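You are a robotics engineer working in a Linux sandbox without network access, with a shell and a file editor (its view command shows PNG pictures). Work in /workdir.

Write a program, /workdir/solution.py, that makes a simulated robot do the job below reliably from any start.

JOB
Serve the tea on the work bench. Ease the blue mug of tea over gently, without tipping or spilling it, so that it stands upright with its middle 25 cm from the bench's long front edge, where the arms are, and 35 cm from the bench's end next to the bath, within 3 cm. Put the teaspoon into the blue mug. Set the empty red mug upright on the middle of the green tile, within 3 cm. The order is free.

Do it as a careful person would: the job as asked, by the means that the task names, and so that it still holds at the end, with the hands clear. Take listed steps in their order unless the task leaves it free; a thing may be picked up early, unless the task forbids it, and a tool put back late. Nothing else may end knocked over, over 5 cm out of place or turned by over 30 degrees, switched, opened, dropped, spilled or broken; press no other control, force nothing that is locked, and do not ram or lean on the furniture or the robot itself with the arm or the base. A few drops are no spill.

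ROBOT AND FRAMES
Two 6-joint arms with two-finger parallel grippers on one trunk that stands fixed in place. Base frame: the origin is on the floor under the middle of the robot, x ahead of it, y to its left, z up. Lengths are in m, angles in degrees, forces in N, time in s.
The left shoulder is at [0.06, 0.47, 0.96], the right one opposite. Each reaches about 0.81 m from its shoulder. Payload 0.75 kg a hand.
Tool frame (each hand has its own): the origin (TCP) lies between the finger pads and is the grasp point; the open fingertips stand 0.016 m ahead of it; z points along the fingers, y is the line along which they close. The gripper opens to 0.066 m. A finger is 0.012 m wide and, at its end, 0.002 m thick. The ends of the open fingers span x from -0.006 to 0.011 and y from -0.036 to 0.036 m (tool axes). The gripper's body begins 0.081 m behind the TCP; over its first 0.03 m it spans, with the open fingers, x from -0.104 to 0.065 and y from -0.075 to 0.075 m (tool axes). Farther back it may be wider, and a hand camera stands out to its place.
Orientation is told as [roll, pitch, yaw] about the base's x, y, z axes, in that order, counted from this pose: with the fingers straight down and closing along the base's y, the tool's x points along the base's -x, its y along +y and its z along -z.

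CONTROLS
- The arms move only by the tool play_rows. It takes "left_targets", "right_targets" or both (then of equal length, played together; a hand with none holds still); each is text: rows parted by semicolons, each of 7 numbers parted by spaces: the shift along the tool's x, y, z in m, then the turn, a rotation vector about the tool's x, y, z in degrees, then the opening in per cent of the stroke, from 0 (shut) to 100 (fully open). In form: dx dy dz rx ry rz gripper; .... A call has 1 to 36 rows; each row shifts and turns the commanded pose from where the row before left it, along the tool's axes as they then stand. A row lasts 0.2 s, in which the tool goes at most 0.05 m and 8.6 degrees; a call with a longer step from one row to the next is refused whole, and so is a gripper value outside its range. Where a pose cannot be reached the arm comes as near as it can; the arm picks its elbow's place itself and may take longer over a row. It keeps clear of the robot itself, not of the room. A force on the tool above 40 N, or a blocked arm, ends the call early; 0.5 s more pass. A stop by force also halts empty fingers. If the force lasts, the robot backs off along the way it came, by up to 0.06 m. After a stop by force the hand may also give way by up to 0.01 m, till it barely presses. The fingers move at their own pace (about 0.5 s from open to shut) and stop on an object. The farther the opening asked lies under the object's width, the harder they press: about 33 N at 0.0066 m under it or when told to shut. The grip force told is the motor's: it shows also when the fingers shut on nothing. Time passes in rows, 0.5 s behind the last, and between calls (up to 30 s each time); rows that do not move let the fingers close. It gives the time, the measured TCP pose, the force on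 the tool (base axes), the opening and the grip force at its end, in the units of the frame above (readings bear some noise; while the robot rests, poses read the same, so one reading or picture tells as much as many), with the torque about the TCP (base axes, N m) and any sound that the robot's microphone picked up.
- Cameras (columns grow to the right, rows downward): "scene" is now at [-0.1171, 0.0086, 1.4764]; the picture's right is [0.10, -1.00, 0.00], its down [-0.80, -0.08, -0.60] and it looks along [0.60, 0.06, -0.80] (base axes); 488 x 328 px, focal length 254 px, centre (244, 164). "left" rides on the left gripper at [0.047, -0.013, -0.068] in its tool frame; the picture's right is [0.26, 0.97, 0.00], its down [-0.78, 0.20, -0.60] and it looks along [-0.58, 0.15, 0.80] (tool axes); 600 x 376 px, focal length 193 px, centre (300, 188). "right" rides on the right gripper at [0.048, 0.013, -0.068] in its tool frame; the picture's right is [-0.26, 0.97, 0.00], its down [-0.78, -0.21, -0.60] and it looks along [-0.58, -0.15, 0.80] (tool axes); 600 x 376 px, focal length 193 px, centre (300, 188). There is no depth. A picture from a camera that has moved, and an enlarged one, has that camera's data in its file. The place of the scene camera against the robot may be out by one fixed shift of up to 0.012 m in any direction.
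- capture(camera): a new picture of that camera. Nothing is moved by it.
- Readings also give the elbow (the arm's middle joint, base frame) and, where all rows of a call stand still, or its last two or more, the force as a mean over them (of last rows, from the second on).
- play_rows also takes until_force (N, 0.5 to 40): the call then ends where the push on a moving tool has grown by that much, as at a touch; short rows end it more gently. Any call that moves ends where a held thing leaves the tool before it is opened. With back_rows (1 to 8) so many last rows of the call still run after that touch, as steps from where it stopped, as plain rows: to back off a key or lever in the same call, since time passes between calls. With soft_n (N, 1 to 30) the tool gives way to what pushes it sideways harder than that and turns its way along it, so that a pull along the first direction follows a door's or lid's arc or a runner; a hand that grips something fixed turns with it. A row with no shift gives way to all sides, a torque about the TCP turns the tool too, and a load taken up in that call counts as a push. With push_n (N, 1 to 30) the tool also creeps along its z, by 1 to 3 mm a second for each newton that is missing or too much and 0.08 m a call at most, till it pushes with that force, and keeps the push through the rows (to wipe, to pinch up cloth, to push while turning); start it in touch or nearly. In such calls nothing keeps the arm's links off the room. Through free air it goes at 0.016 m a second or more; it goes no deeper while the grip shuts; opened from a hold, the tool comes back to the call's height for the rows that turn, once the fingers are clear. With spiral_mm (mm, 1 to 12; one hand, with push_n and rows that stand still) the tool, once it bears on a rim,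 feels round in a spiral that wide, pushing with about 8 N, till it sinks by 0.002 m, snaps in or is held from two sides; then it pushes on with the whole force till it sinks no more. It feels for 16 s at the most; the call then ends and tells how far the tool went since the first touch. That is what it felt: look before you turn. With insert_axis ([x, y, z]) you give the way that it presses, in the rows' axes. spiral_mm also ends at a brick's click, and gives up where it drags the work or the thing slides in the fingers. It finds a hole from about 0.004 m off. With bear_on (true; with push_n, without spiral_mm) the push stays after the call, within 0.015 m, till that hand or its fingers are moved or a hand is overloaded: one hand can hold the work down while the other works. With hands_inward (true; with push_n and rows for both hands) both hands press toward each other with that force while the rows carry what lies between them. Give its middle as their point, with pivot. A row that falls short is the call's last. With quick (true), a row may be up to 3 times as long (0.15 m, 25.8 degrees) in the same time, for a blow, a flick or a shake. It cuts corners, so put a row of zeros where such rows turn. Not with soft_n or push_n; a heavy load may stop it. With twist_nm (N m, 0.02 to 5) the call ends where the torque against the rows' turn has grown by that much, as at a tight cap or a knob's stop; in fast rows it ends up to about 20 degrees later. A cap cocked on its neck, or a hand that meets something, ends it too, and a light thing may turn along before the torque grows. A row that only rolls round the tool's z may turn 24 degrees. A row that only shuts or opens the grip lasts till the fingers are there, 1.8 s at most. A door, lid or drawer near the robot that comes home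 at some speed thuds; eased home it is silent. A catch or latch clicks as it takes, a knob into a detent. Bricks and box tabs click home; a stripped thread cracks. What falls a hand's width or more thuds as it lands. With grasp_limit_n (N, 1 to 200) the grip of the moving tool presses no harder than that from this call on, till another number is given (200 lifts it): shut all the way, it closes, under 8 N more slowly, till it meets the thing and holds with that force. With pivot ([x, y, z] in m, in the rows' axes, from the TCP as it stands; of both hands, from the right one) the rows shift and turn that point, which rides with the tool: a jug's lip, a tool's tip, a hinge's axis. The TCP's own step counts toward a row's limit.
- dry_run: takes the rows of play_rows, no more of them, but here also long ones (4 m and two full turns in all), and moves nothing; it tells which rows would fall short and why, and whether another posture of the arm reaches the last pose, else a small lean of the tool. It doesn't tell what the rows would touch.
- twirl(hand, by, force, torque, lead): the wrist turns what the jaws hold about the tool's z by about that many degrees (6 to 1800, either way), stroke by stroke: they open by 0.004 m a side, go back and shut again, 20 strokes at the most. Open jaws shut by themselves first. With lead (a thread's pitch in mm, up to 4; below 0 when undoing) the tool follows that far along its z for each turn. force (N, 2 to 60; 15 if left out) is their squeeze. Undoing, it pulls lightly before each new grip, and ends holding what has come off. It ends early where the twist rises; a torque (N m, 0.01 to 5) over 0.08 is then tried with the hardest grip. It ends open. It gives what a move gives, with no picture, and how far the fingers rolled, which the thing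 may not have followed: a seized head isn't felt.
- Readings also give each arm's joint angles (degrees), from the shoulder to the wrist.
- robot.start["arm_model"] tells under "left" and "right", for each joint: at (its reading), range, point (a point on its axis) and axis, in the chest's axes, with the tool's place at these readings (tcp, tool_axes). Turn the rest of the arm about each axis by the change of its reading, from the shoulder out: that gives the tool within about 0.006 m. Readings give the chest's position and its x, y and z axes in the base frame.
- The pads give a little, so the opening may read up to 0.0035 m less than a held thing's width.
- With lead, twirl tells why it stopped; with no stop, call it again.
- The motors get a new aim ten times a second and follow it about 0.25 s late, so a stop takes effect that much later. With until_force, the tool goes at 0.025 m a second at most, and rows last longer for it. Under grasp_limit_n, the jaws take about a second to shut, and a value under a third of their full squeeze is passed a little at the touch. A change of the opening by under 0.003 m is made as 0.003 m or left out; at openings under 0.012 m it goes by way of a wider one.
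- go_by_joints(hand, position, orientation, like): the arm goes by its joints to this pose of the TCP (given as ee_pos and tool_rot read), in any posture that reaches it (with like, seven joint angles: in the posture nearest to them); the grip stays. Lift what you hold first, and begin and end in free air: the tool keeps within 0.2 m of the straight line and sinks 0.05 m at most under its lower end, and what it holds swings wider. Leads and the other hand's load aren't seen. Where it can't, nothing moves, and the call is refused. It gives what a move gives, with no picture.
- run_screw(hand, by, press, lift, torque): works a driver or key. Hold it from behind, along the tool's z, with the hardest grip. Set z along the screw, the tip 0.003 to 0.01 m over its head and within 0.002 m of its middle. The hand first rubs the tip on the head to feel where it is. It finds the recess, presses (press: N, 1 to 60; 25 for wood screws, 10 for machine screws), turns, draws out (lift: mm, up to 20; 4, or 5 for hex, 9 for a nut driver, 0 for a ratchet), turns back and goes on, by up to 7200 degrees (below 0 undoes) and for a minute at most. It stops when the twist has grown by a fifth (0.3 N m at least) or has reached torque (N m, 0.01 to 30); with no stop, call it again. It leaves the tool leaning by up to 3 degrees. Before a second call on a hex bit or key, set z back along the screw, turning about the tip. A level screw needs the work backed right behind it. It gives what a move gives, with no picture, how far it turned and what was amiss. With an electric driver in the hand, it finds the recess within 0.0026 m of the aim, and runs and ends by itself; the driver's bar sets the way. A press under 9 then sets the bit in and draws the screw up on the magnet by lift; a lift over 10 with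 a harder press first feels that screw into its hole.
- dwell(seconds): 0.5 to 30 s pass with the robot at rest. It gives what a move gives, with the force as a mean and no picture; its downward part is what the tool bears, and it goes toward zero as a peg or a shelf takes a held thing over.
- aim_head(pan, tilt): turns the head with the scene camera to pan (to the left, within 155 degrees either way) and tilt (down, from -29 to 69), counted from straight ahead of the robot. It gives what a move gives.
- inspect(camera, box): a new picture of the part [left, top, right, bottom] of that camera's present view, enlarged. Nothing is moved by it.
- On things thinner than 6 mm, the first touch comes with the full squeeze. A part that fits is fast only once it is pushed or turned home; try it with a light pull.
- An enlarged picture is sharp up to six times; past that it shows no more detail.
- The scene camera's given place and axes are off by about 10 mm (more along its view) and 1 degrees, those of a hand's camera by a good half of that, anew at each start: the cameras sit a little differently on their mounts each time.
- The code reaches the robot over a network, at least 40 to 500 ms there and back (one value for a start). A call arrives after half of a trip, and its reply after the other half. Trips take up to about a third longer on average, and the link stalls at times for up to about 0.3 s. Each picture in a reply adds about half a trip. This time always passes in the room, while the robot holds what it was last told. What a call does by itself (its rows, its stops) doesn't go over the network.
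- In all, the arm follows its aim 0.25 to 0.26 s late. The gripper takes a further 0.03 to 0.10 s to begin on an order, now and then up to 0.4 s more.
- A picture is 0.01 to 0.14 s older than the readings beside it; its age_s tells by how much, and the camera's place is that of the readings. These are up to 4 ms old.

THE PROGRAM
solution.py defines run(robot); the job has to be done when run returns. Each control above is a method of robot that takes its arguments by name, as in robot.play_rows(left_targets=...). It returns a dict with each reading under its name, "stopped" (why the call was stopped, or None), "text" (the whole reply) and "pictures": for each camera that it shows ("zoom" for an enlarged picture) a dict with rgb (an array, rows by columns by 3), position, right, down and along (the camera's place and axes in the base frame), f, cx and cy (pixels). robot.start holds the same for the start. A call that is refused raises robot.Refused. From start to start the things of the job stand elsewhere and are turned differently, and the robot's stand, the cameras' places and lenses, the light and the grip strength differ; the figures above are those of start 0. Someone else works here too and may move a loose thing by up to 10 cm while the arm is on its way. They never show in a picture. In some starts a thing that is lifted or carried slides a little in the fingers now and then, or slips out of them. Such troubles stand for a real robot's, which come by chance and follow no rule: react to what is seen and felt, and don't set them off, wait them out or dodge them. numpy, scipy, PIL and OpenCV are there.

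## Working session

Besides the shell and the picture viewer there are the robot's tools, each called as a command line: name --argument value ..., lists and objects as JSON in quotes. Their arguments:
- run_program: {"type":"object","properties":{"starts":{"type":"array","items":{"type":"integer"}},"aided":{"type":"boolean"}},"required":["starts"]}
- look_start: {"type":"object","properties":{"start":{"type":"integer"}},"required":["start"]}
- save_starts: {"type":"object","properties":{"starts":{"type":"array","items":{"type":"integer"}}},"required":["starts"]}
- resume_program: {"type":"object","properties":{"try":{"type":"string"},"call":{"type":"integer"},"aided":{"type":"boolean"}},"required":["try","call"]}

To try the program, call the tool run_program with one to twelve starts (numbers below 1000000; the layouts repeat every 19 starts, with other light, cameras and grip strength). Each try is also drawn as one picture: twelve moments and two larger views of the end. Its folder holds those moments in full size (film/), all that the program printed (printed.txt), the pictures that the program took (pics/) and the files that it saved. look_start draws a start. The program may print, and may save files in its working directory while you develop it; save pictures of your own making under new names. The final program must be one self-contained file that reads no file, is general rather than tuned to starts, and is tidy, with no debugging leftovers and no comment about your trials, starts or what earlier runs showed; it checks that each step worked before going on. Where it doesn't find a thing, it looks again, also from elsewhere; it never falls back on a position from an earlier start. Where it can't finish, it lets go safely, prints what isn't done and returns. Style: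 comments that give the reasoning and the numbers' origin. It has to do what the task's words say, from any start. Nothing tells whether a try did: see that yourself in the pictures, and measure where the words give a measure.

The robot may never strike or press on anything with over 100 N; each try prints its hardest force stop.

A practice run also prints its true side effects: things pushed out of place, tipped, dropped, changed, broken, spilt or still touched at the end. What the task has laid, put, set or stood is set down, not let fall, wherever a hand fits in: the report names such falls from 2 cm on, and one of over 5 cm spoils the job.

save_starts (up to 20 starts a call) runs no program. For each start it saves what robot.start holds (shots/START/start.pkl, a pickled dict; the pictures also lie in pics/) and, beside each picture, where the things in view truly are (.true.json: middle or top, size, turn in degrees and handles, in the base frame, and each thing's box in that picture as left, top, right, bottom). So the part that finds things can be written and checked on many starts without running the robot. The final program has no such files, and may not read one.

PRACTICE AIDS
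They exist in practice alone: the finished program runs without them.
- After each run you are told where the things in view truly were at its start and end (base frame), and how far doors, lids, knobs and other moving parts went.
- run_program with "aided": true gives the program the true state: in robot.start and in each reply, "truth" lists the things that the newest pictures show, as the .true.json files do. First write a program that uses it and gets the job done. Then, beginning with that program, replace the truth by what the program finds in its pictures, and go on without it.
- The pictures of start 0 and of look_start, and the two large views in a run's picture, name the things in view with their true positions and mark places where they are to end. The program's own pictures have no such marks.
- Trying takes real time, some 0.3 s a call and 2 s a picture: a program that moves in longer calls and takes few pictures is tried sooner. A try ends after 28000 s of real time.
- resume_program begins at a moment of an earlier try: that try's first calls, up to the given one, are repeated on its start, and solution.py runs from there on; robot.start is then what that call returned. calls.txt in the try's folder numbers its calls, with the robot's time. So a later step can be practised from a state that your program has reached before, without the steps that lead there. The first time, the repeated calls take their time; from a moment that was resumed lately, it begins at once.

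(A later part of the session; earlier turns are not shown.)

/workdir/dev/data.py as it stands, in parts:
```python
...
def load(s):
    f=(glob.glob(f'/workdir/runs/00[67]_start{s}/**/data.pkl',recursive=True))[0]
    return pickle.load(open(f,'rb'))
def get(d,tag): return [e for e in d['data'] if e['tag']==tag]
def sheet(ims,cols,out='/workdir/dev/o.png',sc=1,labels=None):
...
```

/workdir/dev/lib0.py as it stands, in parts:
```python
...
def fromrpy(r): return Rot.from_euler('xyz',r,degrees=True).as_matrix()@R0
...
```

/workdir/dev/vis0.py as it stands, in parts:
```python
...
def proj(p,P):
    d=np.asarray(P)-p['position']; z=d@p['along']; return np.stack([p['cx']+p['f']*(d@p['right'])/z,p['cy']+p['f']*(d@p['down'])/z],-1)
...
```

View /workdir/dev/o.png

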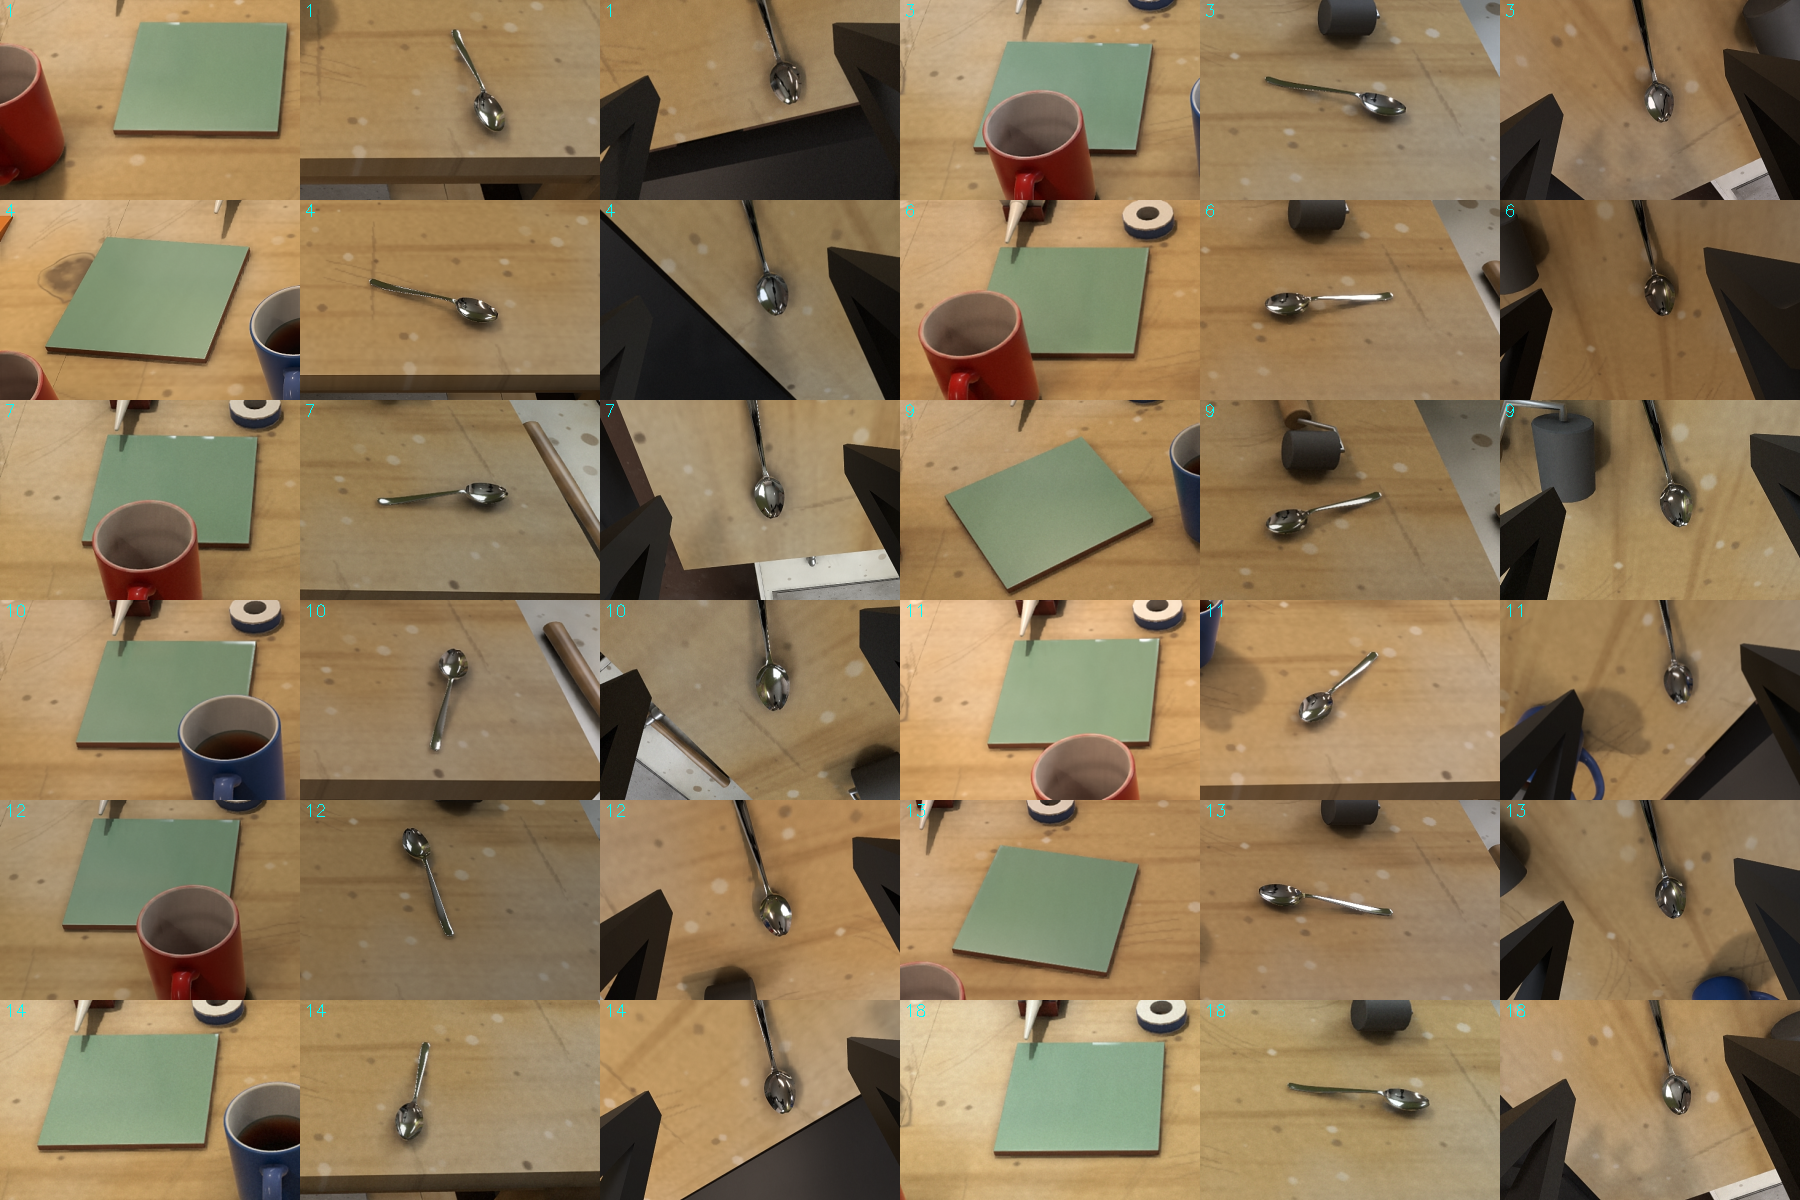

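```bash
cd /workdir; ls; ls dev; cat dev/lib0.py; cat dev/vis0.py; cat dev/data.py; cat dev/collect.py
```

```text
dev
pics
runs
shots
solution.py
start0
collect.py
data.py
e1.py
e2.py
e3.py
e4.py
e5.py
e6.py
e7.py
lib0.py
m_a.png
m_b.png
m_c.png
mont.py
o.png
o2.png
tile.py
vis0.py
import numpy as np, cv2, pickle, json
from scipy.spatial.transform import Rotation as Rot
R0=np.diag([-1.,1,-1])
def rz(a): return Rot.from_euler('z',a,degrees=True).as_matrix()
def ry(a): return Rot.from_euler('y',a,degrees=True).as_matrix()
def rx(a): return Rot.from_euler('x',a,degrees=True).as_matrix()
def fromrpy(r): return Rot.from_euler('xyz',r,degrees=True).as_matrix()@R0
def torpy(R): return Rot.from_matrix(R@R0).as_euler('xyz',degrees=True)
np.set_printoptions(precision=4,suppress=True,linewidth=160)
class Arm:
    def __init__(s,robot,side):
        s.r=robot; s.side=side; s.last=robot.start; s.p,s.R=s.meas(); s.g=100
    def meas(s): return np.array(s.last[s.side+'_ee_pos']),fromrpy(s.last[s.side+'_tool_rot'])
    def rows(s,p,R,g=None,step=0.04,ang=8,hold=0,n=None):
        g=s.g if g is None else g
        rv=Rot.from_matrix(s.R.T@R).as_rotvec(degrees=True)
        n=n or max(1,int(np.ceil(max(np.linalg.norm(p-s.p)/step,np.linalg.norm(rv)/ang))))
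        out=[];Rc=s.R
        for i in range(n):
            out.append([*(Rc.T@(p-s.p)/n),*(rv/n),g]); Rc=Rc@Rot.from_rotvec(rv/n,degrees=True).as_matrix()
        out+=[[0]*6+[g]]*hold
        s.p,s.R,s.g=np.array(p),R,g
        return ';'.join(' '.join('%.5f'%v for v in r) for r in out)
    def go(s,p,R=None,g=None,step=0.04,ang=8,hold=0,tag='',**kw):
        R=s.R if R is None else R
        s.last=s.r.play_rows(**{s.side+'_targets':s.rows(np.array(p,float),R,g,step,ang,hold)},**kw)
        s.rep(tag); return s.last
    def rep(s,tag=''):
        p,R=s.meas(); L=s.last
        print(tag,s.side,'t',L['time_s'],'cmd',s.p,'err mm',((p-s.p)*1000).round(1),'rot',Rot.from_matrix(R@s.R.T).as_rotvec(degrees=True).round(1),'F',L[s.side+'_wrist_force'],'w',L[s.side+'_width'],L[s.side+'_grip_force'],'stop',L['stopped'])
import numpy as np, cv2, json, glob
from scipy.spatial.transform import Rotation as Rot
np.set_printoptions(precision=4,suppress=True,linewidth=160)
def loadpic(f):
    p=json.load(open(f[:-4]+'.json'))
    for k in('position','right','down','along'): p[k]=np.array(p[k])
    p['rgb']=np.ascontiguousarray(cv2.imread(f)[:,:,::-1]); return p
def proj(p,P):
    d=np.asarray(P)-p['position']; z=d@p['along']; return np.stack([p['cx']+p['f']*(d@p['right'])/z,p['cy']+p['f']*(d@p['down'])/z],-1)
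def back(p,uv,z):
    uv=np.asarray(uv,float); r=p['along']+((uv[...,0]-p['cx'])/p['f'])[...,None]*p['right']+((uv[...,1]-p['cy'])/p['f'])[...,None]*p['down']
    return p['position']+r*((z-p['position'][2])/r[...,2])[...,None]
import pickle,glob,numpy as np,cv2
def load(s):
    f=(glob.glob(f'/workdir/runs/00[67]_start{s}/**/data.pkl',recursive=True))[0]
    return pickle.load(open(f,'rb'))
def get(d,tag): return [e for e in d['data'] if e['tag']==tag]
def sheet(ims,cols,out='/workdir/dev/o.png',sc=1,labels=None):
    ims=[cv2.resize(np.ascontiguousarray(i),None,fx=sc,fy=sc,interpolation=cv2.INTER_AREA if sc<1 else cv2.INTER_CUBIC) for i in ims]
    ims=[i if i.ndim==3 else np.dstack([i]*3) for i in ims]
    H=max(i.shape[0] for i in ims);W=max(i.shape[1] for i in ims)
    M=np.zeros((-(-len(ims)//cols)*H,cols*W,3),np.uint8)
    for k,i in enumerate(ims):
        i=np.ascontiguousarray(i)
        if labels is not None: cv2.putText(i,str(labels[k]),(4,16),0,0.55,(0,255,255),1)
        M[k//cols*H:k//cols*H+i.shape[0],k%cols*W:k%cols*W+i.shape[1]]=i
    cv2.imwrite(out,M[:,:,::-1])
def run(robot):
    L,R=Arm(robot,'left'),Arm(robot,'right')
    data=[]
    def keep(tag,r):
        p=list(r['pictures'].values())[0]
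        data.append(dict(tag=tag,pic=p,read={k:v for k,v in r.items() if k.endswith('ee_pos') or k.endswith('tool_rot') or k.endswith('width') or k.endswith('angles')},truth=r.get('truth'))); return p
    T=json.loads(json.dumps(robot.start['truth']))
    robot.play_rows(left_targets=L.rows(np.array([.28,.5,1.16]),R0,n=14),right_targets=R.rows(np.array([.28,-.5,1.16]),R0,n=14))
    robot.aim_head(pan=0,tilt=48)
    r=robot.capture(camera='scene'); S=keep('scene',r); T=r['truth']
    mugs=[t for t in T if t['name']=='mug']; blue,red=sorted(mugs,key=lambda t:t['centre'][1])
    spoon=[t for t in T if t['name']=='teaspoon'][0]; tile=[t for t in T if t['name']=='wall tile'][0]
    def proj(P):
        d=np.asarray(P)-S['position']; z=d@S['along']; return np.stack([S['cx']+S['f']*(d@S['right'])/z,S['cy']+S['f']*(d@S['down'])/z],-1)
    def zoom(tag,P):
        uv=proj(P); lo=np.clip(uv.min(0),0,[488,328]); hi=np.clip(uv.max(0),0,[488,328])
        keep(tag,robot.inspect(camera='scene',box=[int(lo[0]),int(lo[1]),int(hi[0]),int(hi[1])]))
    for x0,x1 in((.15,.47),(.45,.85)):
        for y0,y1 in((-.62,-.15),(-.2,.25),(.2,.65)):
            zoom('map',[[x,y,.86] for x in(x0,x1) for y in (y0,y1)])
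    for tag,t in(('z_blue',blue),('z_red',red),('z_tile',tile),('z_spoon',spoon)):
        c=np.array(t['centre']); zoom(tag,[c+[a,b,z] for a in(-.11,.11) for b in(-.11,.11) for z in(-.03,.03)])
    def look(A,tag,p,Q):
        A.go(np.array(p),Q,step=.045); keep(tag,robot.capture(camera=A.side))
    # red from above
    c=np.array(red['centre'])+[.019,0,0]; az=np.degrees(np.arctan2(c[1]-.47,c[0]-.06)); Q=rz(az)@ry(-15)@R0
    look(L,'red_high',[*(c[:2]-.07*rz(az)[:2,0]),1.07],Q); keep('tips_left',robot.inspect(camera='left',box=[190,105,410,245]))
    look(L,'red_low',[*(c[:2]-.02*rz(az)[:2,0]+.037*rz(az)[:2,1]),1.01],Q); L.go(L.p+[0,0,.1])
    c=np.array(blue['centre'])+[.019,0,0]; A=L if c[1]>-.02 else R
    if A is R: L.go([.28,.5,1.16],R0)
    Q=ry(-35)@R0
    look(A,'blue_high',[c[0]-.10,c[1],1.08],Q); look(A,'blue_low',[c[0]-.09,c[1],1.0],Q); A.go(A.p+[0,0,.1])
    if A is L: L.go([.28,.5,1.16],R0)
    c=np.array(spoon['centre']); az=np.degrees(np.arctan2(c[1]+.47,c[0]-.06)); yaw=az+np.clip((spoon['yaw']-az+180)%360-180,-165,165)
    R.go([c[0],c[1],1.1],rz(az)@R0); R.go(R.p,rz((az+yaw)/2)@R0); s=rz(yaw)[:2,0]
    look(R,'spoon_high',[*(c[:2]-.04*s),1.01],rz(yaw)@R0); keep('tips_right',robot.inspect(camera='right',box=[190,105,410,245]))
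    look(R,'spoon_low',[*(c[:2]-.025*s),.925],rz(yaw)@ry(-5)@R0); R.go(R.p+[0,0,.17]); R.go(R.p,rz((az+yaw)/2)@R0)
    c=np.array(blue['centre'])+[.019,0,0]; az=np.degrees(np.arctan2(c[1]+.47,c[0]-.06))
    look(R,'blue_far',[*(c[:2]-.16*rz(az)[:2,0]),1.07],rz(az)@ry(-20)@R0)
    pickle.dump(dict(data=data,truth=T),open('data.pkl','wb'))
```

```bash
cd /workdir; cat dev/e4.py; cat dev/e5.py; cat dev/e7.py; cat dev/tile.py
```

```text
from vis0 import *
from scipy.optimize import least_squares
from scipy import ndimage as ndi
def soft(rgb,col):
    r,g,b=[rgb[...,i].astype(np.float32) for i in range(3)]
    if col=='red': return np.clip(((r-g)/(r+g+10)-.22)/.25,0,1)
    return np.clip(((b-r)/(r+b+10)+.08)/.2,0,1)
def outline(c,e,Rb,Rt=.039,H=.095,zb=.001):
    d=np.hypot(c[0],c[1]); a0=np.arctan2(c[1],c[0]); h=np.arccos(min(.039/d,1))
    a=a0+np.linspace(-h,h,25)*.9+e
    P=[np.stack([Rt*np.cos(a),Rt*np.sin(a),a*0+H-.001],-1),np.stack([Rb*np.cos(a[::-1]-2*e),Rb*np.sin(a[::-1]-2*e),a*0+zb],-1)]
    z=np.linspace(.008,.09,15)
    for s in(-1,1): P.append(np.stack([z*0+.039*np.cos(a0+s*h),z*0+.039*np.sin(a0+s*h),z-s*e*.04],-1))
    return np.vstack(P)
def samp(I,uv): return ndi.map_coordinates(I,[uv[...,1]-.5,uv[...,0]-.5],order=1,mode='nearest')
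out=[]
for n,col,c0 in [('039_left','red',(.37,.42)),('041_left','red',(.37,.42)),('024_right','blue',(.439,.102)),('021_right','blue',(.439,.102)),('045_left','blue',(.439,.102)),('017_zoom','blue',(.475,.118))]:
    p=loadpic(f'../runs/002_start0/pics/{n}.png'); S=soft(p['rgb'],col)
    def W(x,P): return P@Rot.from_rotvec([x[3],x[4],0]).as_matrix().T+x[:3]
    def UV(x,e=0):
        c=(p['position']-x[:3])@Rot.from_rotvec([x[3],x[4],0]).as_matrix()
        return proj(p,W(x,outline(c,e,.0375)))
    def NN(x):
        uv=UV(x); t=UV(x,.01)-uv; t/=np.linalg.norm(t,axis=1)[:,None]; nn=np.stack([t[:,1],-t[:,0]],1)
        if ((uv-uv.mean(0))*nn).sum()<0: nn=-nn
        return uv,nn
    best=(-9,None)
    for dx in np.arange(-.05,.05,.005):
      for dy in np.arange(-.05,.05,.005):
        x=np.array([c0[0]+dx,c0[1]+dy,.86,0,0]); uv,nn=NN(x); k=np.array([2,5,8,11])[:,None,None]
        sc=(samp(S,uv-nn*k)-samp(S,uv+nn*k)).mean()
        if sc>best[0]: best=(sc,x)
    x=best[1]
    for rng in(14,10,6,4,3,3):
        uv,nn=NN(x); t=np.arange(-rng,rng+.01,.25)[:,None,None]
        resp=samp(S,uv+nn*(t-1.2))-samp(S,uv+nn*(t+1.2)); j=resp.argmax(0); w=np.clip(resp.max(0)-.3,0,.4)/.4; tg=uv+nn*t[j,0]
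        for it in range(3):
            r=((UV(x)-tg)*nn).sum(1); ww=w/(1+(r/(rng/4))**2)
            x=least_squares(lambda x:np.r_[np.sqrt(ww)*((UV(x)-tg)*nn).sum(1),x[3:]/.1,(x[2]-.86)/.01],x,x_scale=[.01,.01,.01,.1,.1]).x
    print(n,x[:3],np.degrees(x[3:]),np.median(abs(r)))
    u,v=np.meshgrid(np.arange(-.09,.05,.00033),np.arange(.11,-.02,-.00033))
    uv=proj(p,W(x,np.stack([u,u*0,v],-1))).astype(np.float32)-.5
    im=cv2.remap(np.ascontiguousarray(p['rgb'][:,:,::-1]),uv[...,0],uv[...,1],cv2.INTER_CUBIC)
    for g in np.arange(-.09,.05,.01): cv2.line(im,(int((g+.09)/.00033),0),(int((g+.09)/.00033),999),(90,90,90) if abs(g)>.001 else (255,255,255),1)
    for g in np.arange(0,.11,.01): cv2.line(im,(0,int((.11-g)/.00033)),(999,int((.11-g)/.00033)),(90,90,90) if g else (255,255,255),1)
    uv=UV(x); cc=uv.mean(0); K=2.2
    b=cv2.warpAffine(np.ascontiguousarray(p['rgb'][:,:,::-1]),np.array([[K,0,im.shape[1]/2-K*(cc[0]-.5)],[0,K,im.shape[0]/2-K*(cc[1]-.5)]]),im.shape[1::-1],flags=cv2.INTER_CUBIC)
    for q in (uv-cc)*K+[im.shape[1]/2,im.shape[0]/2]: cv2.circle(b,tuple(int(round(t)) for t in q),1,(0,255,0),-1)
    out.append(np.hstack([im,b]))
cv2.imwrite('o.png',np.vstack([np.hstack(out[i:i+2]) for i in(0,2,4)]))
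from vis0 import *
from scipy.optimize import least_squares
D='../runs/002_start0/pics/'
def moved(p,x,about=None):
    R=Rot.from_rotvec(x[3:6]).as_matrix(); q=dict(p); a=p['position'] if about is None else about
    q['position']=a+R@(p['position']-a)+x[:3]
    for k in('right','down','along'): q[k]=R@p[k]
    return q
k=1/1.5
p16,p18,p17,p15=[loadpic(D+n) for n in('016_zoom.png','018_zoom.png','017_zoom.png','015_scene.png')]
def res(x):
    c=np.array([[1057-732,245],[1245-732,246],[1218-732,383],[1011-732,382]])*k
    r=[(back(moved(p16,x),c,.867)[:,:2]-[[.595,.325],[.595,.175],[.445,.175],[.445,.325]]).ravel()]
    c=np.array([[1256-732,808-492],[735-732,803-492],[1125-732,495-492],[944-732,716-492],[1041-732,796-492]])*k
    P=back(moved(p18,x),c,.86); r.append([P[0,0]-.2,P[0,1]+.43,P[1,0]-.2,P[2,1]+.43])
    return np.concatenate(r)
s=least_squares(res,np.zeros(6)); xs=s.x; print('scene',xs[:3]*1000,np.degrees(xs[3:]),(s.fun*1000).round(1))
st=.001; gx,gy=np.meshgrid(np.arange(.2,.8,st),np.arange(-.43,.6,st),indexing='ij'); G=np.stack([gx,gy,gx*0+.86],-1)
def ortho(p):
    uv=proj(p,G).astype(np.float32)-.5; ok=((G-p['position'])@p['along']>.02)&(uv[...,0]>0)&(uv[...,1]>0)&(uv[...,0]<p['rgb'].shape[1]-1)&(uv[...,1]<p['rgb'].shape[0]-1)
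    return cv2.remap(p['rgb'],uv[...,0],uv[...,1],cv2.INTER_CUBIC)*ok[...,None].astype(np.uint8),ok
M=ortho(moved(p15,xs))[0]
for p in(p18,p16,p17):
    o,ok=ortho(moved(p,xs)); M[ok]=o[ok]
def feat(o):
    r,g,b=[o[...,i].astype(np.float32) for i in range(3)]
    wood=cv2.erode(((r>b+20)&(g>.62*r)&(g<r)&(r>90)).astype(np.uint8),np.ones((7,7)))
    l=np.log(b+10); f=cv2.GaussianBlur(l,(0,0),1.3)-cv2.GaussianBlur(l,(0,0),5); return np.clip(f,-.15,.15)*wood,wood
FM,WM=feat(M)
for n,tcp in [('021_right',(.258,-.154,1.05)),('024_right',(.258,-.154,.94)),('034_left',(.351,.42,1.08)),('037_left',(.351,.42,1.0)),('045_left',(.32,.102,1.02)),('039_left',(.32,.33,1.0))]:
    p=loadpic(D+n+'.png'); x=np.zeros(6); tcp=np.array(tcp)
    for rng,h in((45,30),(20,24),(8,20),(5,20)):
        q=moved(p,x,tcp); o,ok=ortho(q); F,Wd=feat(o); A=[];B=[]
        for i in range(h,F.shape[0]-h,20):
          for j in range(h,F.shape[1]-h,20):
            if Wd[i-h:i+h,j-h:j+h].mean()<.85 or np.linalg.norm(G[i,j]-q['position'])>.42: continue
            big=cv2.copyMakeBorder(FM,rng,rng,rng,rng,0)[i-h:i+h+2*rng,j-h:j+h+2*rng]
            c=cv2.matchTemplate(big,F[i-h:i+h,j-h:j+h],cv2.TM_CCOEFF_NORMED); _,mx,_,(v,u)=cv2.minMaxLoc(c)
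            if mx>.45: A.append(proj(q,G[i,j])); B.append(G[i,j]+[(u-rng)*st,(v-rng)*st,0])
        A,B=np.array(A),np.array(B)
        for fs in(20,6,2): 
            s=least_squares(lambda x:(proj(moved(p,x,tcp),B)-A).ravel(),x,loss='cauchy',f_scale=fs,x_scale=[.01]*3+[.1]*3); x=s.x
    print(n,len(A),'tcp err mm',(x[:3]*1000).round(1),'rot',np.degrees(x[3:]).round(1),'res px',np.median(abs(s.fun)).round(2))
cv2.imwrite('o.png',M[::-1,::-1,::-1])
from data import *
from lib0 import *
from vis0 import proj
res={}
ims=[]
for side in('left','right'):
    acc=[]
    for s in range(1,19):
        d=load(s); e=get(d,'tips_'+side)[0]; p=e['pic']; rgb=p['rgb'].astype(np.float32)
        T=fromrpy(e['read'][side+'_tool_rot']); o=T.T@(p['position']-e['read'][side+'_ee_pos']); A=T.T@np.stack([p['right'],p['down'],p['along']],1)
        if s<3: print(side,o,A.T.ravel(),p['f'],p['cx'],p['cy'],e['read'][side+'_width'])
        # max over all open-finger pictures of this hand
        full=[x['pic']['rgb'].astype(np.float32) for x in d['data'] if x['pic']['rgb'].shape[1]==600 and not x['tag'].startswith('tips') and abs(np.linalg.norm(x['pic']['position']-x['read'][side+'_ee_pos'])-.084)<.01]
        M=np.max([f.max(2) for f in full],0); m=(M<85).astype(np.uint8)
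        if side=='left': m=m[:,::-1]
        m=cv2.morphologyEx(np.ascontiguousarray(m),cv2.MORPH_OPEN,np.ones((2,2)))
        n,lab=cv2.connectedComponents(m); pts=[]
        for seed,dirs in(((150,235),[(0.45,-1),(1,-.2)]),((500,165),[(-.7,-1),(-1,.25)])):
            yy,xx=np.nonzero((lab==lab[seed[1],seed[0]])&(lab>0)); k=(yy<215)&(xx>170)&(xx<450)&((xx<305)==(seed[0]<300)); xx,yy=xx[k],yy[k]
            if len(xx)==0: pts+= [[np.nan]*2]*2; continue
            for dd in dirs:
                j=np.argmax(xx*dd[0]+yy*dd[1]); pts.append([xx[j]+.5,yy[j]+.5])
        acc.append(pts)
    acc=np.array(acc); res[side]=acc; print(side,np.nanmedian(acc,0).ravel(),np.nanmean(acc,0).ravel(),np.nanstd(acc,0).ravel())
cam=dict(position=o,right=A[:,0],down=A[:,1],along=A[:,2],f=193,cx=300,cy=188)
for x in(-.006,0,.006,.011):
    print(x,[proj(cam,[x,y,.016]).round(1) for y in(-.036,-.033,.033,.036)])
for s in(2,9):
    d=load(s); im=cv2.resize(get(d,'spoon_high')[0]['pic']['rgb'][100:260,150:480],None,fx=5,fy=5,interpolation=cv2.INTER_CUBIC)
    im=(255*(im/255.)**.6).astype(np.uint8)
    for x in range(150,480,10): cv2.line(im,((x-150)*5,0),((x-150)*5,12 if x%50 else 900),(0,255,255),1)
    for y in range(100,260,10): cv2.line(im,(0,(y-100)*5),(12 if y%50 else 1900,(y-100)*5),(0,255,255),1)
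    ims.append(im); print(s,res['right'][s-1].ravel())
sheet(ims[:1],1)
import sys,cv2,numpy as np
# usage: tile.py out cols scale files...
out,cols,sc=sys.argv[1],int(sys.argv[2]),float(sys.argv[3]); fs=sys.argv[4:]
ims=[cv2.resize(cv2.imread(f),None,fx=sc,fy=sc,interpolation=cv2.INTER_CUBIC if sc>1 else cv2.INTER_AREA) for f in fs]
H=max(i.shape[0] for i in ims);W=max(i.shape[1] for i in ims)
rows=-(-len(ims)//cols); M=np.zeros((rows*H,cols*W,3),np.uint8)
for k,(i,f) in enumerate(zip(ims,fs)):
    cv2.putText(i,f.split('/')[-1][:-4],(4,16),0,0.55,(0,255,255),1)
    M[k//cols*H:k//cols*H+i.shape[0],k%cols*W:k%cols*W+i.shape[1]]=i
cv2.imwrite(out,M)
```

View /workdir/start0/pics/000_scene.png

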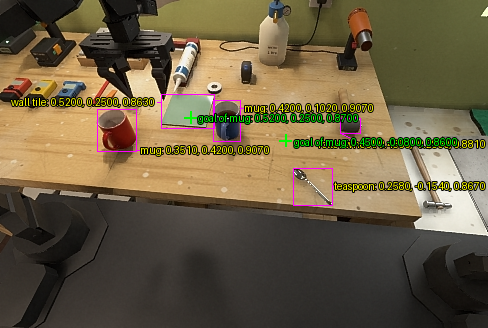

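```bash
cd /workdir/dev; cat > t1.py <<'E'
from data import *
d=load(5)
sheet([e['pic']['rgb'] for e in d['data'] if e['tag'] in('scene','map')]+[get(d,'z_tile')[0]['pic']['rgb'],get(d,'z_spoon')[0]['pic']['rgb']],3)
for e in d['data']: p=e['pic']; print(e['tag'],p['rgb'].shape,p['f'],p['cx'],p['cy'],np.round(p['position'],4),np.round(p['along'],3), [k for k in p])
for t in d['truth']: print(t)
E
python3 t1.py
```

```text
scene (328, 488, 3) 229.5 244.0 164.0 [-0.1102  0.      1.4846] [ 0.668  0.    -0.744] ['position', 'right', 'down', 'along', 'f', 'cx', 'cy', 'age_s', 'rgb']
map (328, 488, 3) 615.5 -107.3 62.1 [-0.1102  0.      1.4846] [ 0.668  0.    -0.744] ['position', 'right', 'down', 'along', 'f', 'cx', 'cy', 'age_s', 'rgb']
map (328, 488, 3) 695.8 272.8 48.8 [-0.1102  0.      1.4846] [ 0.668  0.    -0.744] ['position', 'right', 'down', 'along', 'f', 'cx', 'cy', 'age_s', 'rgb']
map (328, 488, 3) 622.3 634.4 61.0 [-0.1102  0.      1.4846] [ 0.668  0.    -0.744] ['position', 'right', 'down', 'along', 'f', 'cx', 'cy', 'age_s', 'rgb']
map (328, 488, 3) 811.7 -109.6 273.6 [-0.1102  0.      1.4846] [ 0.668  0.    -0.744] ['position', 'right', 'down', 'along', 'f', 'cx', 'cy', 'age_s', 'rgb']
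map (328, 488, 3) 910.7 273.8 287.0 [-0.1102  0.      1.4846] [ 0.668  0.    -0.744] ['position', 'right', 'down', 'along', 'f', 'cx', 'cy', 'age_s', 'rgb']
map (328, 488, 3) 823.7 638.7 275.2 [-0.1102  0.      1.4846] [ 0.668  0.    -0.744] ['position', 'right', 'down', 'along', 'f', 'cx', 'cy', 'age_s', 'rgb']
z_blue (328, 488, 3) 1320.9 436.8 207.2 [-0.1102  0.      1.4846] [ 0.668  0.    -0.744] ['position', 'right', 'down', 'along', 'f', 'cx', 'cy', 'age_s', 'rgb']
z_red (328, 488, 3) 1158.3 589.7 95.9 [-0.1102  0.      1.4846] [ 0.668  0.    -0.744] ['position', 'right', 'down', 'along', 'f', 'cx', 'cy', 'age_s', 'rgb']
z_tile (328, 488, 3) 1447.9 679.2 246.0 [-0.1102  0.      1.4846] [ 0.668  0.    -0.744] ['position', 'right', 'down', 'along', 'f', 'cx', 'cy', 'age_s', 'rgb']
z_spoon (328, 488, 3) 1344.5 -60.6 169.9 [-0.1102  0.      1.4846] [ 0.668  0.    -0.744] ['position', 'right', 'down', 'along', 'f', 'cx', 'cy', 'age_s', 'rgb']
red_high (376, 600, 3) 193.0 300.0 188.0 [0.2643 0.2827 1.1263] [ 0.682 -0.383 -0.623] ['position', 'right', 'down', 'along', 'f', 'cx', 'cy', 'age_s', 'rgb']
tips_left (376, 600, 3) 518.3 300.0 222.9 [0.2643 0.2826 1.1262] [ 0.682 -0.383 -0.624] ['position', 'right', 'down', 'along', 'f', 'cx', 'cy', 'age_s', 'rgb']
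red_low (376, 600, 3) 193.0 300.0 188.0 [0.325  0.2761 1.0656] [ 0.675 -0.381 -0.631] ['position', 'right', 'down', 'along', 'f', 'cx', 'cy', 'age_s', 'rgb']
blue_high (376, 600, 3) 193.0 300.0 188.0 [0.2899 0.0922 1.1096] [ 0.931  0.15  -0.333] ['position', 'right', 'down', 'along', 'f', 'cx', 'cy', 'age_s', 'rgb']
blue_low (376, 600, 3) 193.0 300.0 188.0 [0.3    0.0881 1.034 ] [ 0.933  0.147 -0.329] ['position', 'right', 'down', 'along', 'f', 'cx', 'cy', 'age_s', 'rgb']
spoon_high (376, 600, 3) 193.0 300.0 188.0 [ 0.3715 -0.1746  1.0657] [ 0.575 -0.057 -0.816] ['position', 'right', 'down', 'along', 'f', 'cx', 'cy', 'age_s', 'rgb']
tips_right (376, 600, 3) 518.3 300.0 222.9 [ 0.3714 -0.1746  1.0657] [ 0.576 -0.056 -0.816] ['position', 'right', 'down', 'along', 'f', 'cx', 'cy', 'age_s', 'rgb']
spoon_low (376, 600, 3) 193.0 300.0 188.0 [ 0.378  -0.1744  0.9943] [ 0.659 -0.023 -0.752] ['position', 'right', 'down', 'along', 'f', 'cx', 'cy', 'age_s', 'rgb']
blue_far (376, 600, 3) 193.0 300.0 188.0 [ 0.3298 -0.0753  1.1151] [ 0.599  0.566 -0.566] ['position', 'right', 'down', 'along', 'f', 'cx', 'cy', 'age_s', 'rgb']
{'name': 'mug', 'centre': [0.451, 0.101, 0.907], 'size': [0.116, 0.078, 0.095], 'yaw': 180.0, 'tilt': 0, 'foot_top_z': [0.86, 0.955], 'handles': [[0.398, 0.101, 0.915]]}
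{'name': 'work bench', 'top': [0.59, 0.42, 0.86], 'size': [0.74, 1.66], 'yaw': 180.0}
{'name': 'teaspoon', 'centre': [0.456, -0.175, 0.867], 'size': [0.14, 0.029, 0.014], 'yaw': 10.0, 'tilt': 0, 'foot_top_z': [0.86, 0.874], 'handles': [[0.437, -0.179, 0.867]]}
{'name': 'mug', 'centre': [0.356, 0.202, 0.907], 'size': [0.116, 0.078, 0.095], 'yaw': 180.0, 'tilt': 0, 'foot_top_z': [0.86, 0.955], 'handles': [[0.303, 0.202, 0.915]]}
{'name': 'wall tile', 'centre': [0.52, 0.25, 0.863], 'size': [0.15, 0.15, 0.007], 'yaw': 180.0, 'tilt': 0, 'foot_top_z': [0.86, 0.867]}
{'name': 'levelling wedge', 'centre': [0.56, 0.545, 0.868], 'size': [0.08, 0.02, 0.016], 'yaw': 180.0, 'tilt': 0, 'foot_top_z': [0.86, 0.876]}
{'name': 'roller wheel', 'centre': [0.485, -0.28, 0.881], 'moves': 'turns', 'axis': [0.0, -1.0, -0.01], 'pivot': [0.485, -0.28, 0.881], 'now': 0.0, 'shut_open': [0.0, 360.0]}
{'name': "carpenter's pencil", 'centre': [0.58, 0.59, 0.863], 'size': [0.15, 0.014, 0.007], 'yaw': 180.0, 'tilt': 0, 'foot_top_z': [0.86, 0.867]}
{'name': 'stud finder', 'centre': [0.55, 0.69, 0.874], 'size': [0.074, 0.11, 0.028], 'yaw': -90.0, 'tilt': 0, 'foot_top_z': [0.86, 0.888]}
```

View /workdir/dev/o.png

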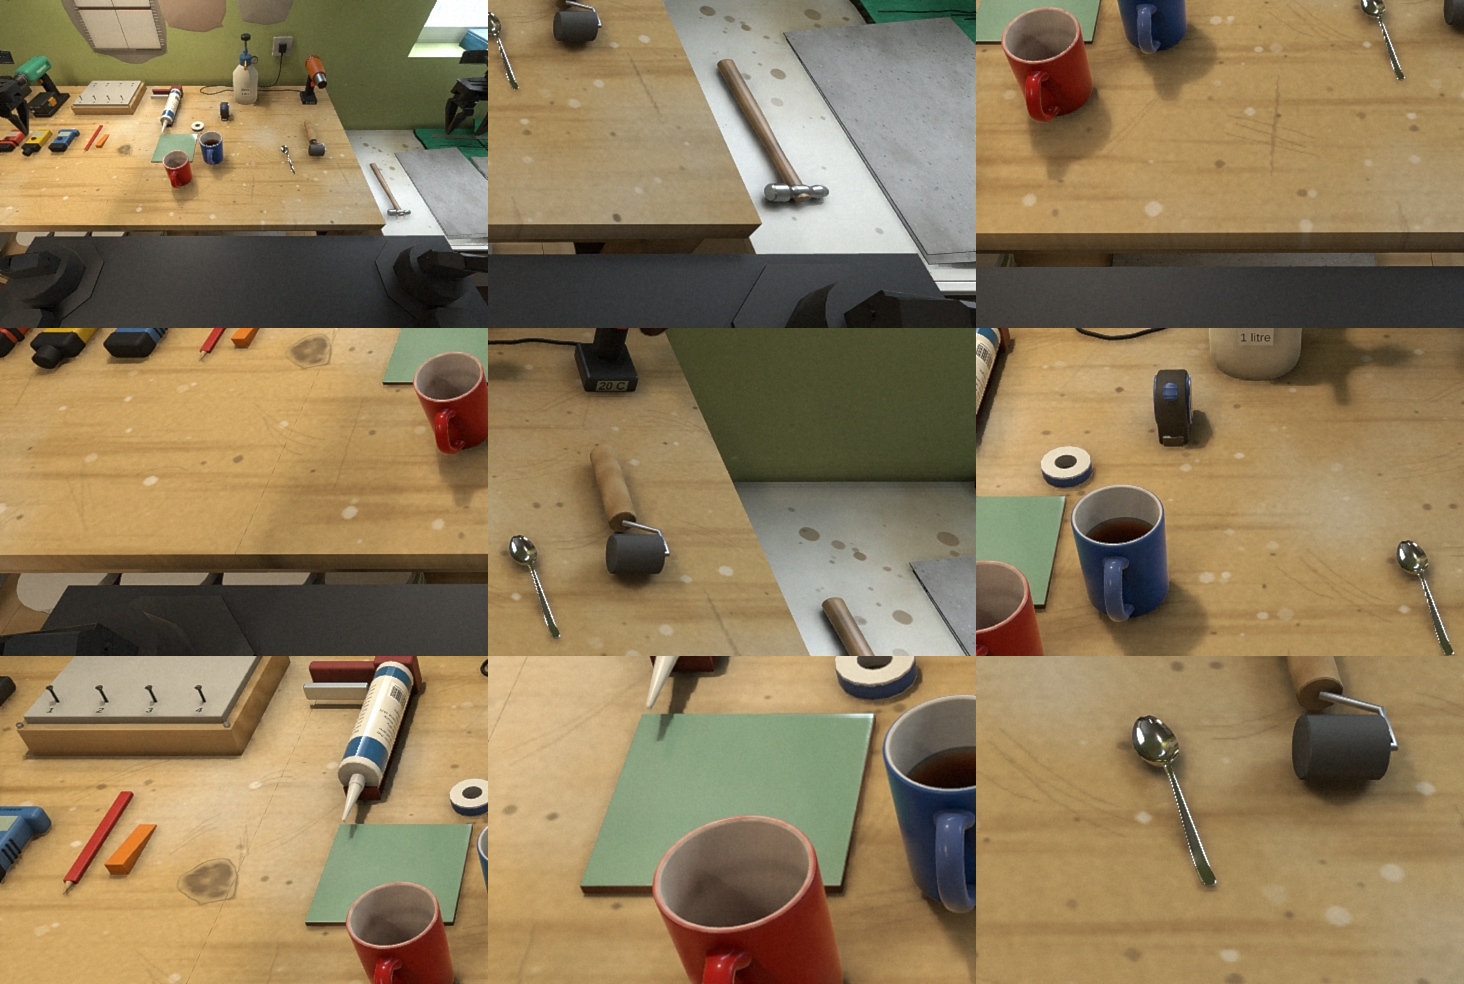

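```bash
cd /workdir/dev; cat > e7.py <<'E'
from data import *
from lib0 import *
from vis0 import proj
for s in (0,1,2,7):
    st=pickle.load(open(f'../shots/{s}/start.pkl','rb'))
    for side in('left','right'):
        p=st['pictures'][side]; T=fromrpy(st[side+'_tool_rot']); o=T.T@(np.array(p['position'])-st[side+'_ee_pos']); A=T.T@np.stack([p['right'],p['down'],p['along']],1)
        print(s,side,o,A.T.ravel(),p['f'],p['cx'],p['cy'])
cam=dict(position=o,right=A[:,0],down=A[:,1],along=A[:,2],f=193,cx=300,cy=188)
acc=[]
for s in range(1,19):
    d=load(s); full=[get(d,t)[0]['pic']['rgb'].astype(np.float32) for t in('spoon_high','spoon_low','blue_far')]
    acc.append(np.max([f.max(2) for f in full],0))
acc=np.array(acc)
M=(acc<85).mean(0)
im=np.dstack([cv2.resize((255*(1-M[90:260,150:480])).astype(np.uint8),None,fx=4,fy=4,interpolation=cv2.INTER_CUBIC)]*3)
im2=cv2.resize(get(load(2),'spoon_high')[0]['pic']['rgb'][90:260,150:480],None,fx=4,fy=4,interpolation=cv2.INTER_CUBIC); im2=(255*(im2/255.)**.6).astype(np.uint8)
for I in(im,im2):
  for x in(-.006,.006):
    for y in(-.035,-.033,.033,.035):
        q=(proj(cam,[x,y,.016])-[150,90])*4; cv2.circle(I,(int(q[0]),int(q[1])),3,(255,0,0) if x>0 else (0,255,0),-1)
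sheet([im,im2],1)
E
python3 e7.py
```

```text
0 left [ 0.0479 -0.0118 -0.0673] [ 0.2547  0.967  -0.0018 -0.7758  0.2033 -0.5974 -0.5773  0.1535  0.8019] 193.0 300.0 188.0
0 right [ 0.0474  0.0134 -0.0675] [-0.257   0.9664 -0.0013 -0.775  -0.2069 -0.5971 -0.5774 -0.1524  0.8022] 193.0 300.0 188.0
1 left [ 0.0478 -0.0135 -0.0678] [ 0.2552  0.967  -0.0018 -0.7756  0.2035 -0.5976 -0.5775  0.1539  0.8018] 193.0 300.0 188.0
1 right [ 0.0484  0.0119 -0.0674] [-0.257   0.9664 -0.0011 -0.776  -0.2071 -0.5959 -0.5761 -0.1522  0.803 ] 193.0 300.0 188.0
2 left [ 0.048  -0.0131 -0.0676] [ 0.2559  0.9667  0.001  -0.7756  0.2059 -0.5967 -0.577   0.152   0.8024] 193.0 300.0 188.0
2 right [ 0.0482  0.0122 -0.0675] [-0.2563  0.9666 -0.0001 -0.7754 -0.2057 -0.5971 -0.5772 -0.153   0.8022] 193.0 300.0 188.0
7 left [ 0.0477 -0.0133 -0.0676] [ 0.2565  0.9665 -0.0001 -0.7761  0.2059 -0.5961 -0.5761  0.1529  0.8029] 193.0 300.0 188.0
7 right [ 0.048   0.0118 -0.0672] [-0.2574  0.9663  0.0003 -0.7761 -0.2065 -0.5958 -0.5757 -0.1536  0.8031] 193.0 300.0 188.0
```

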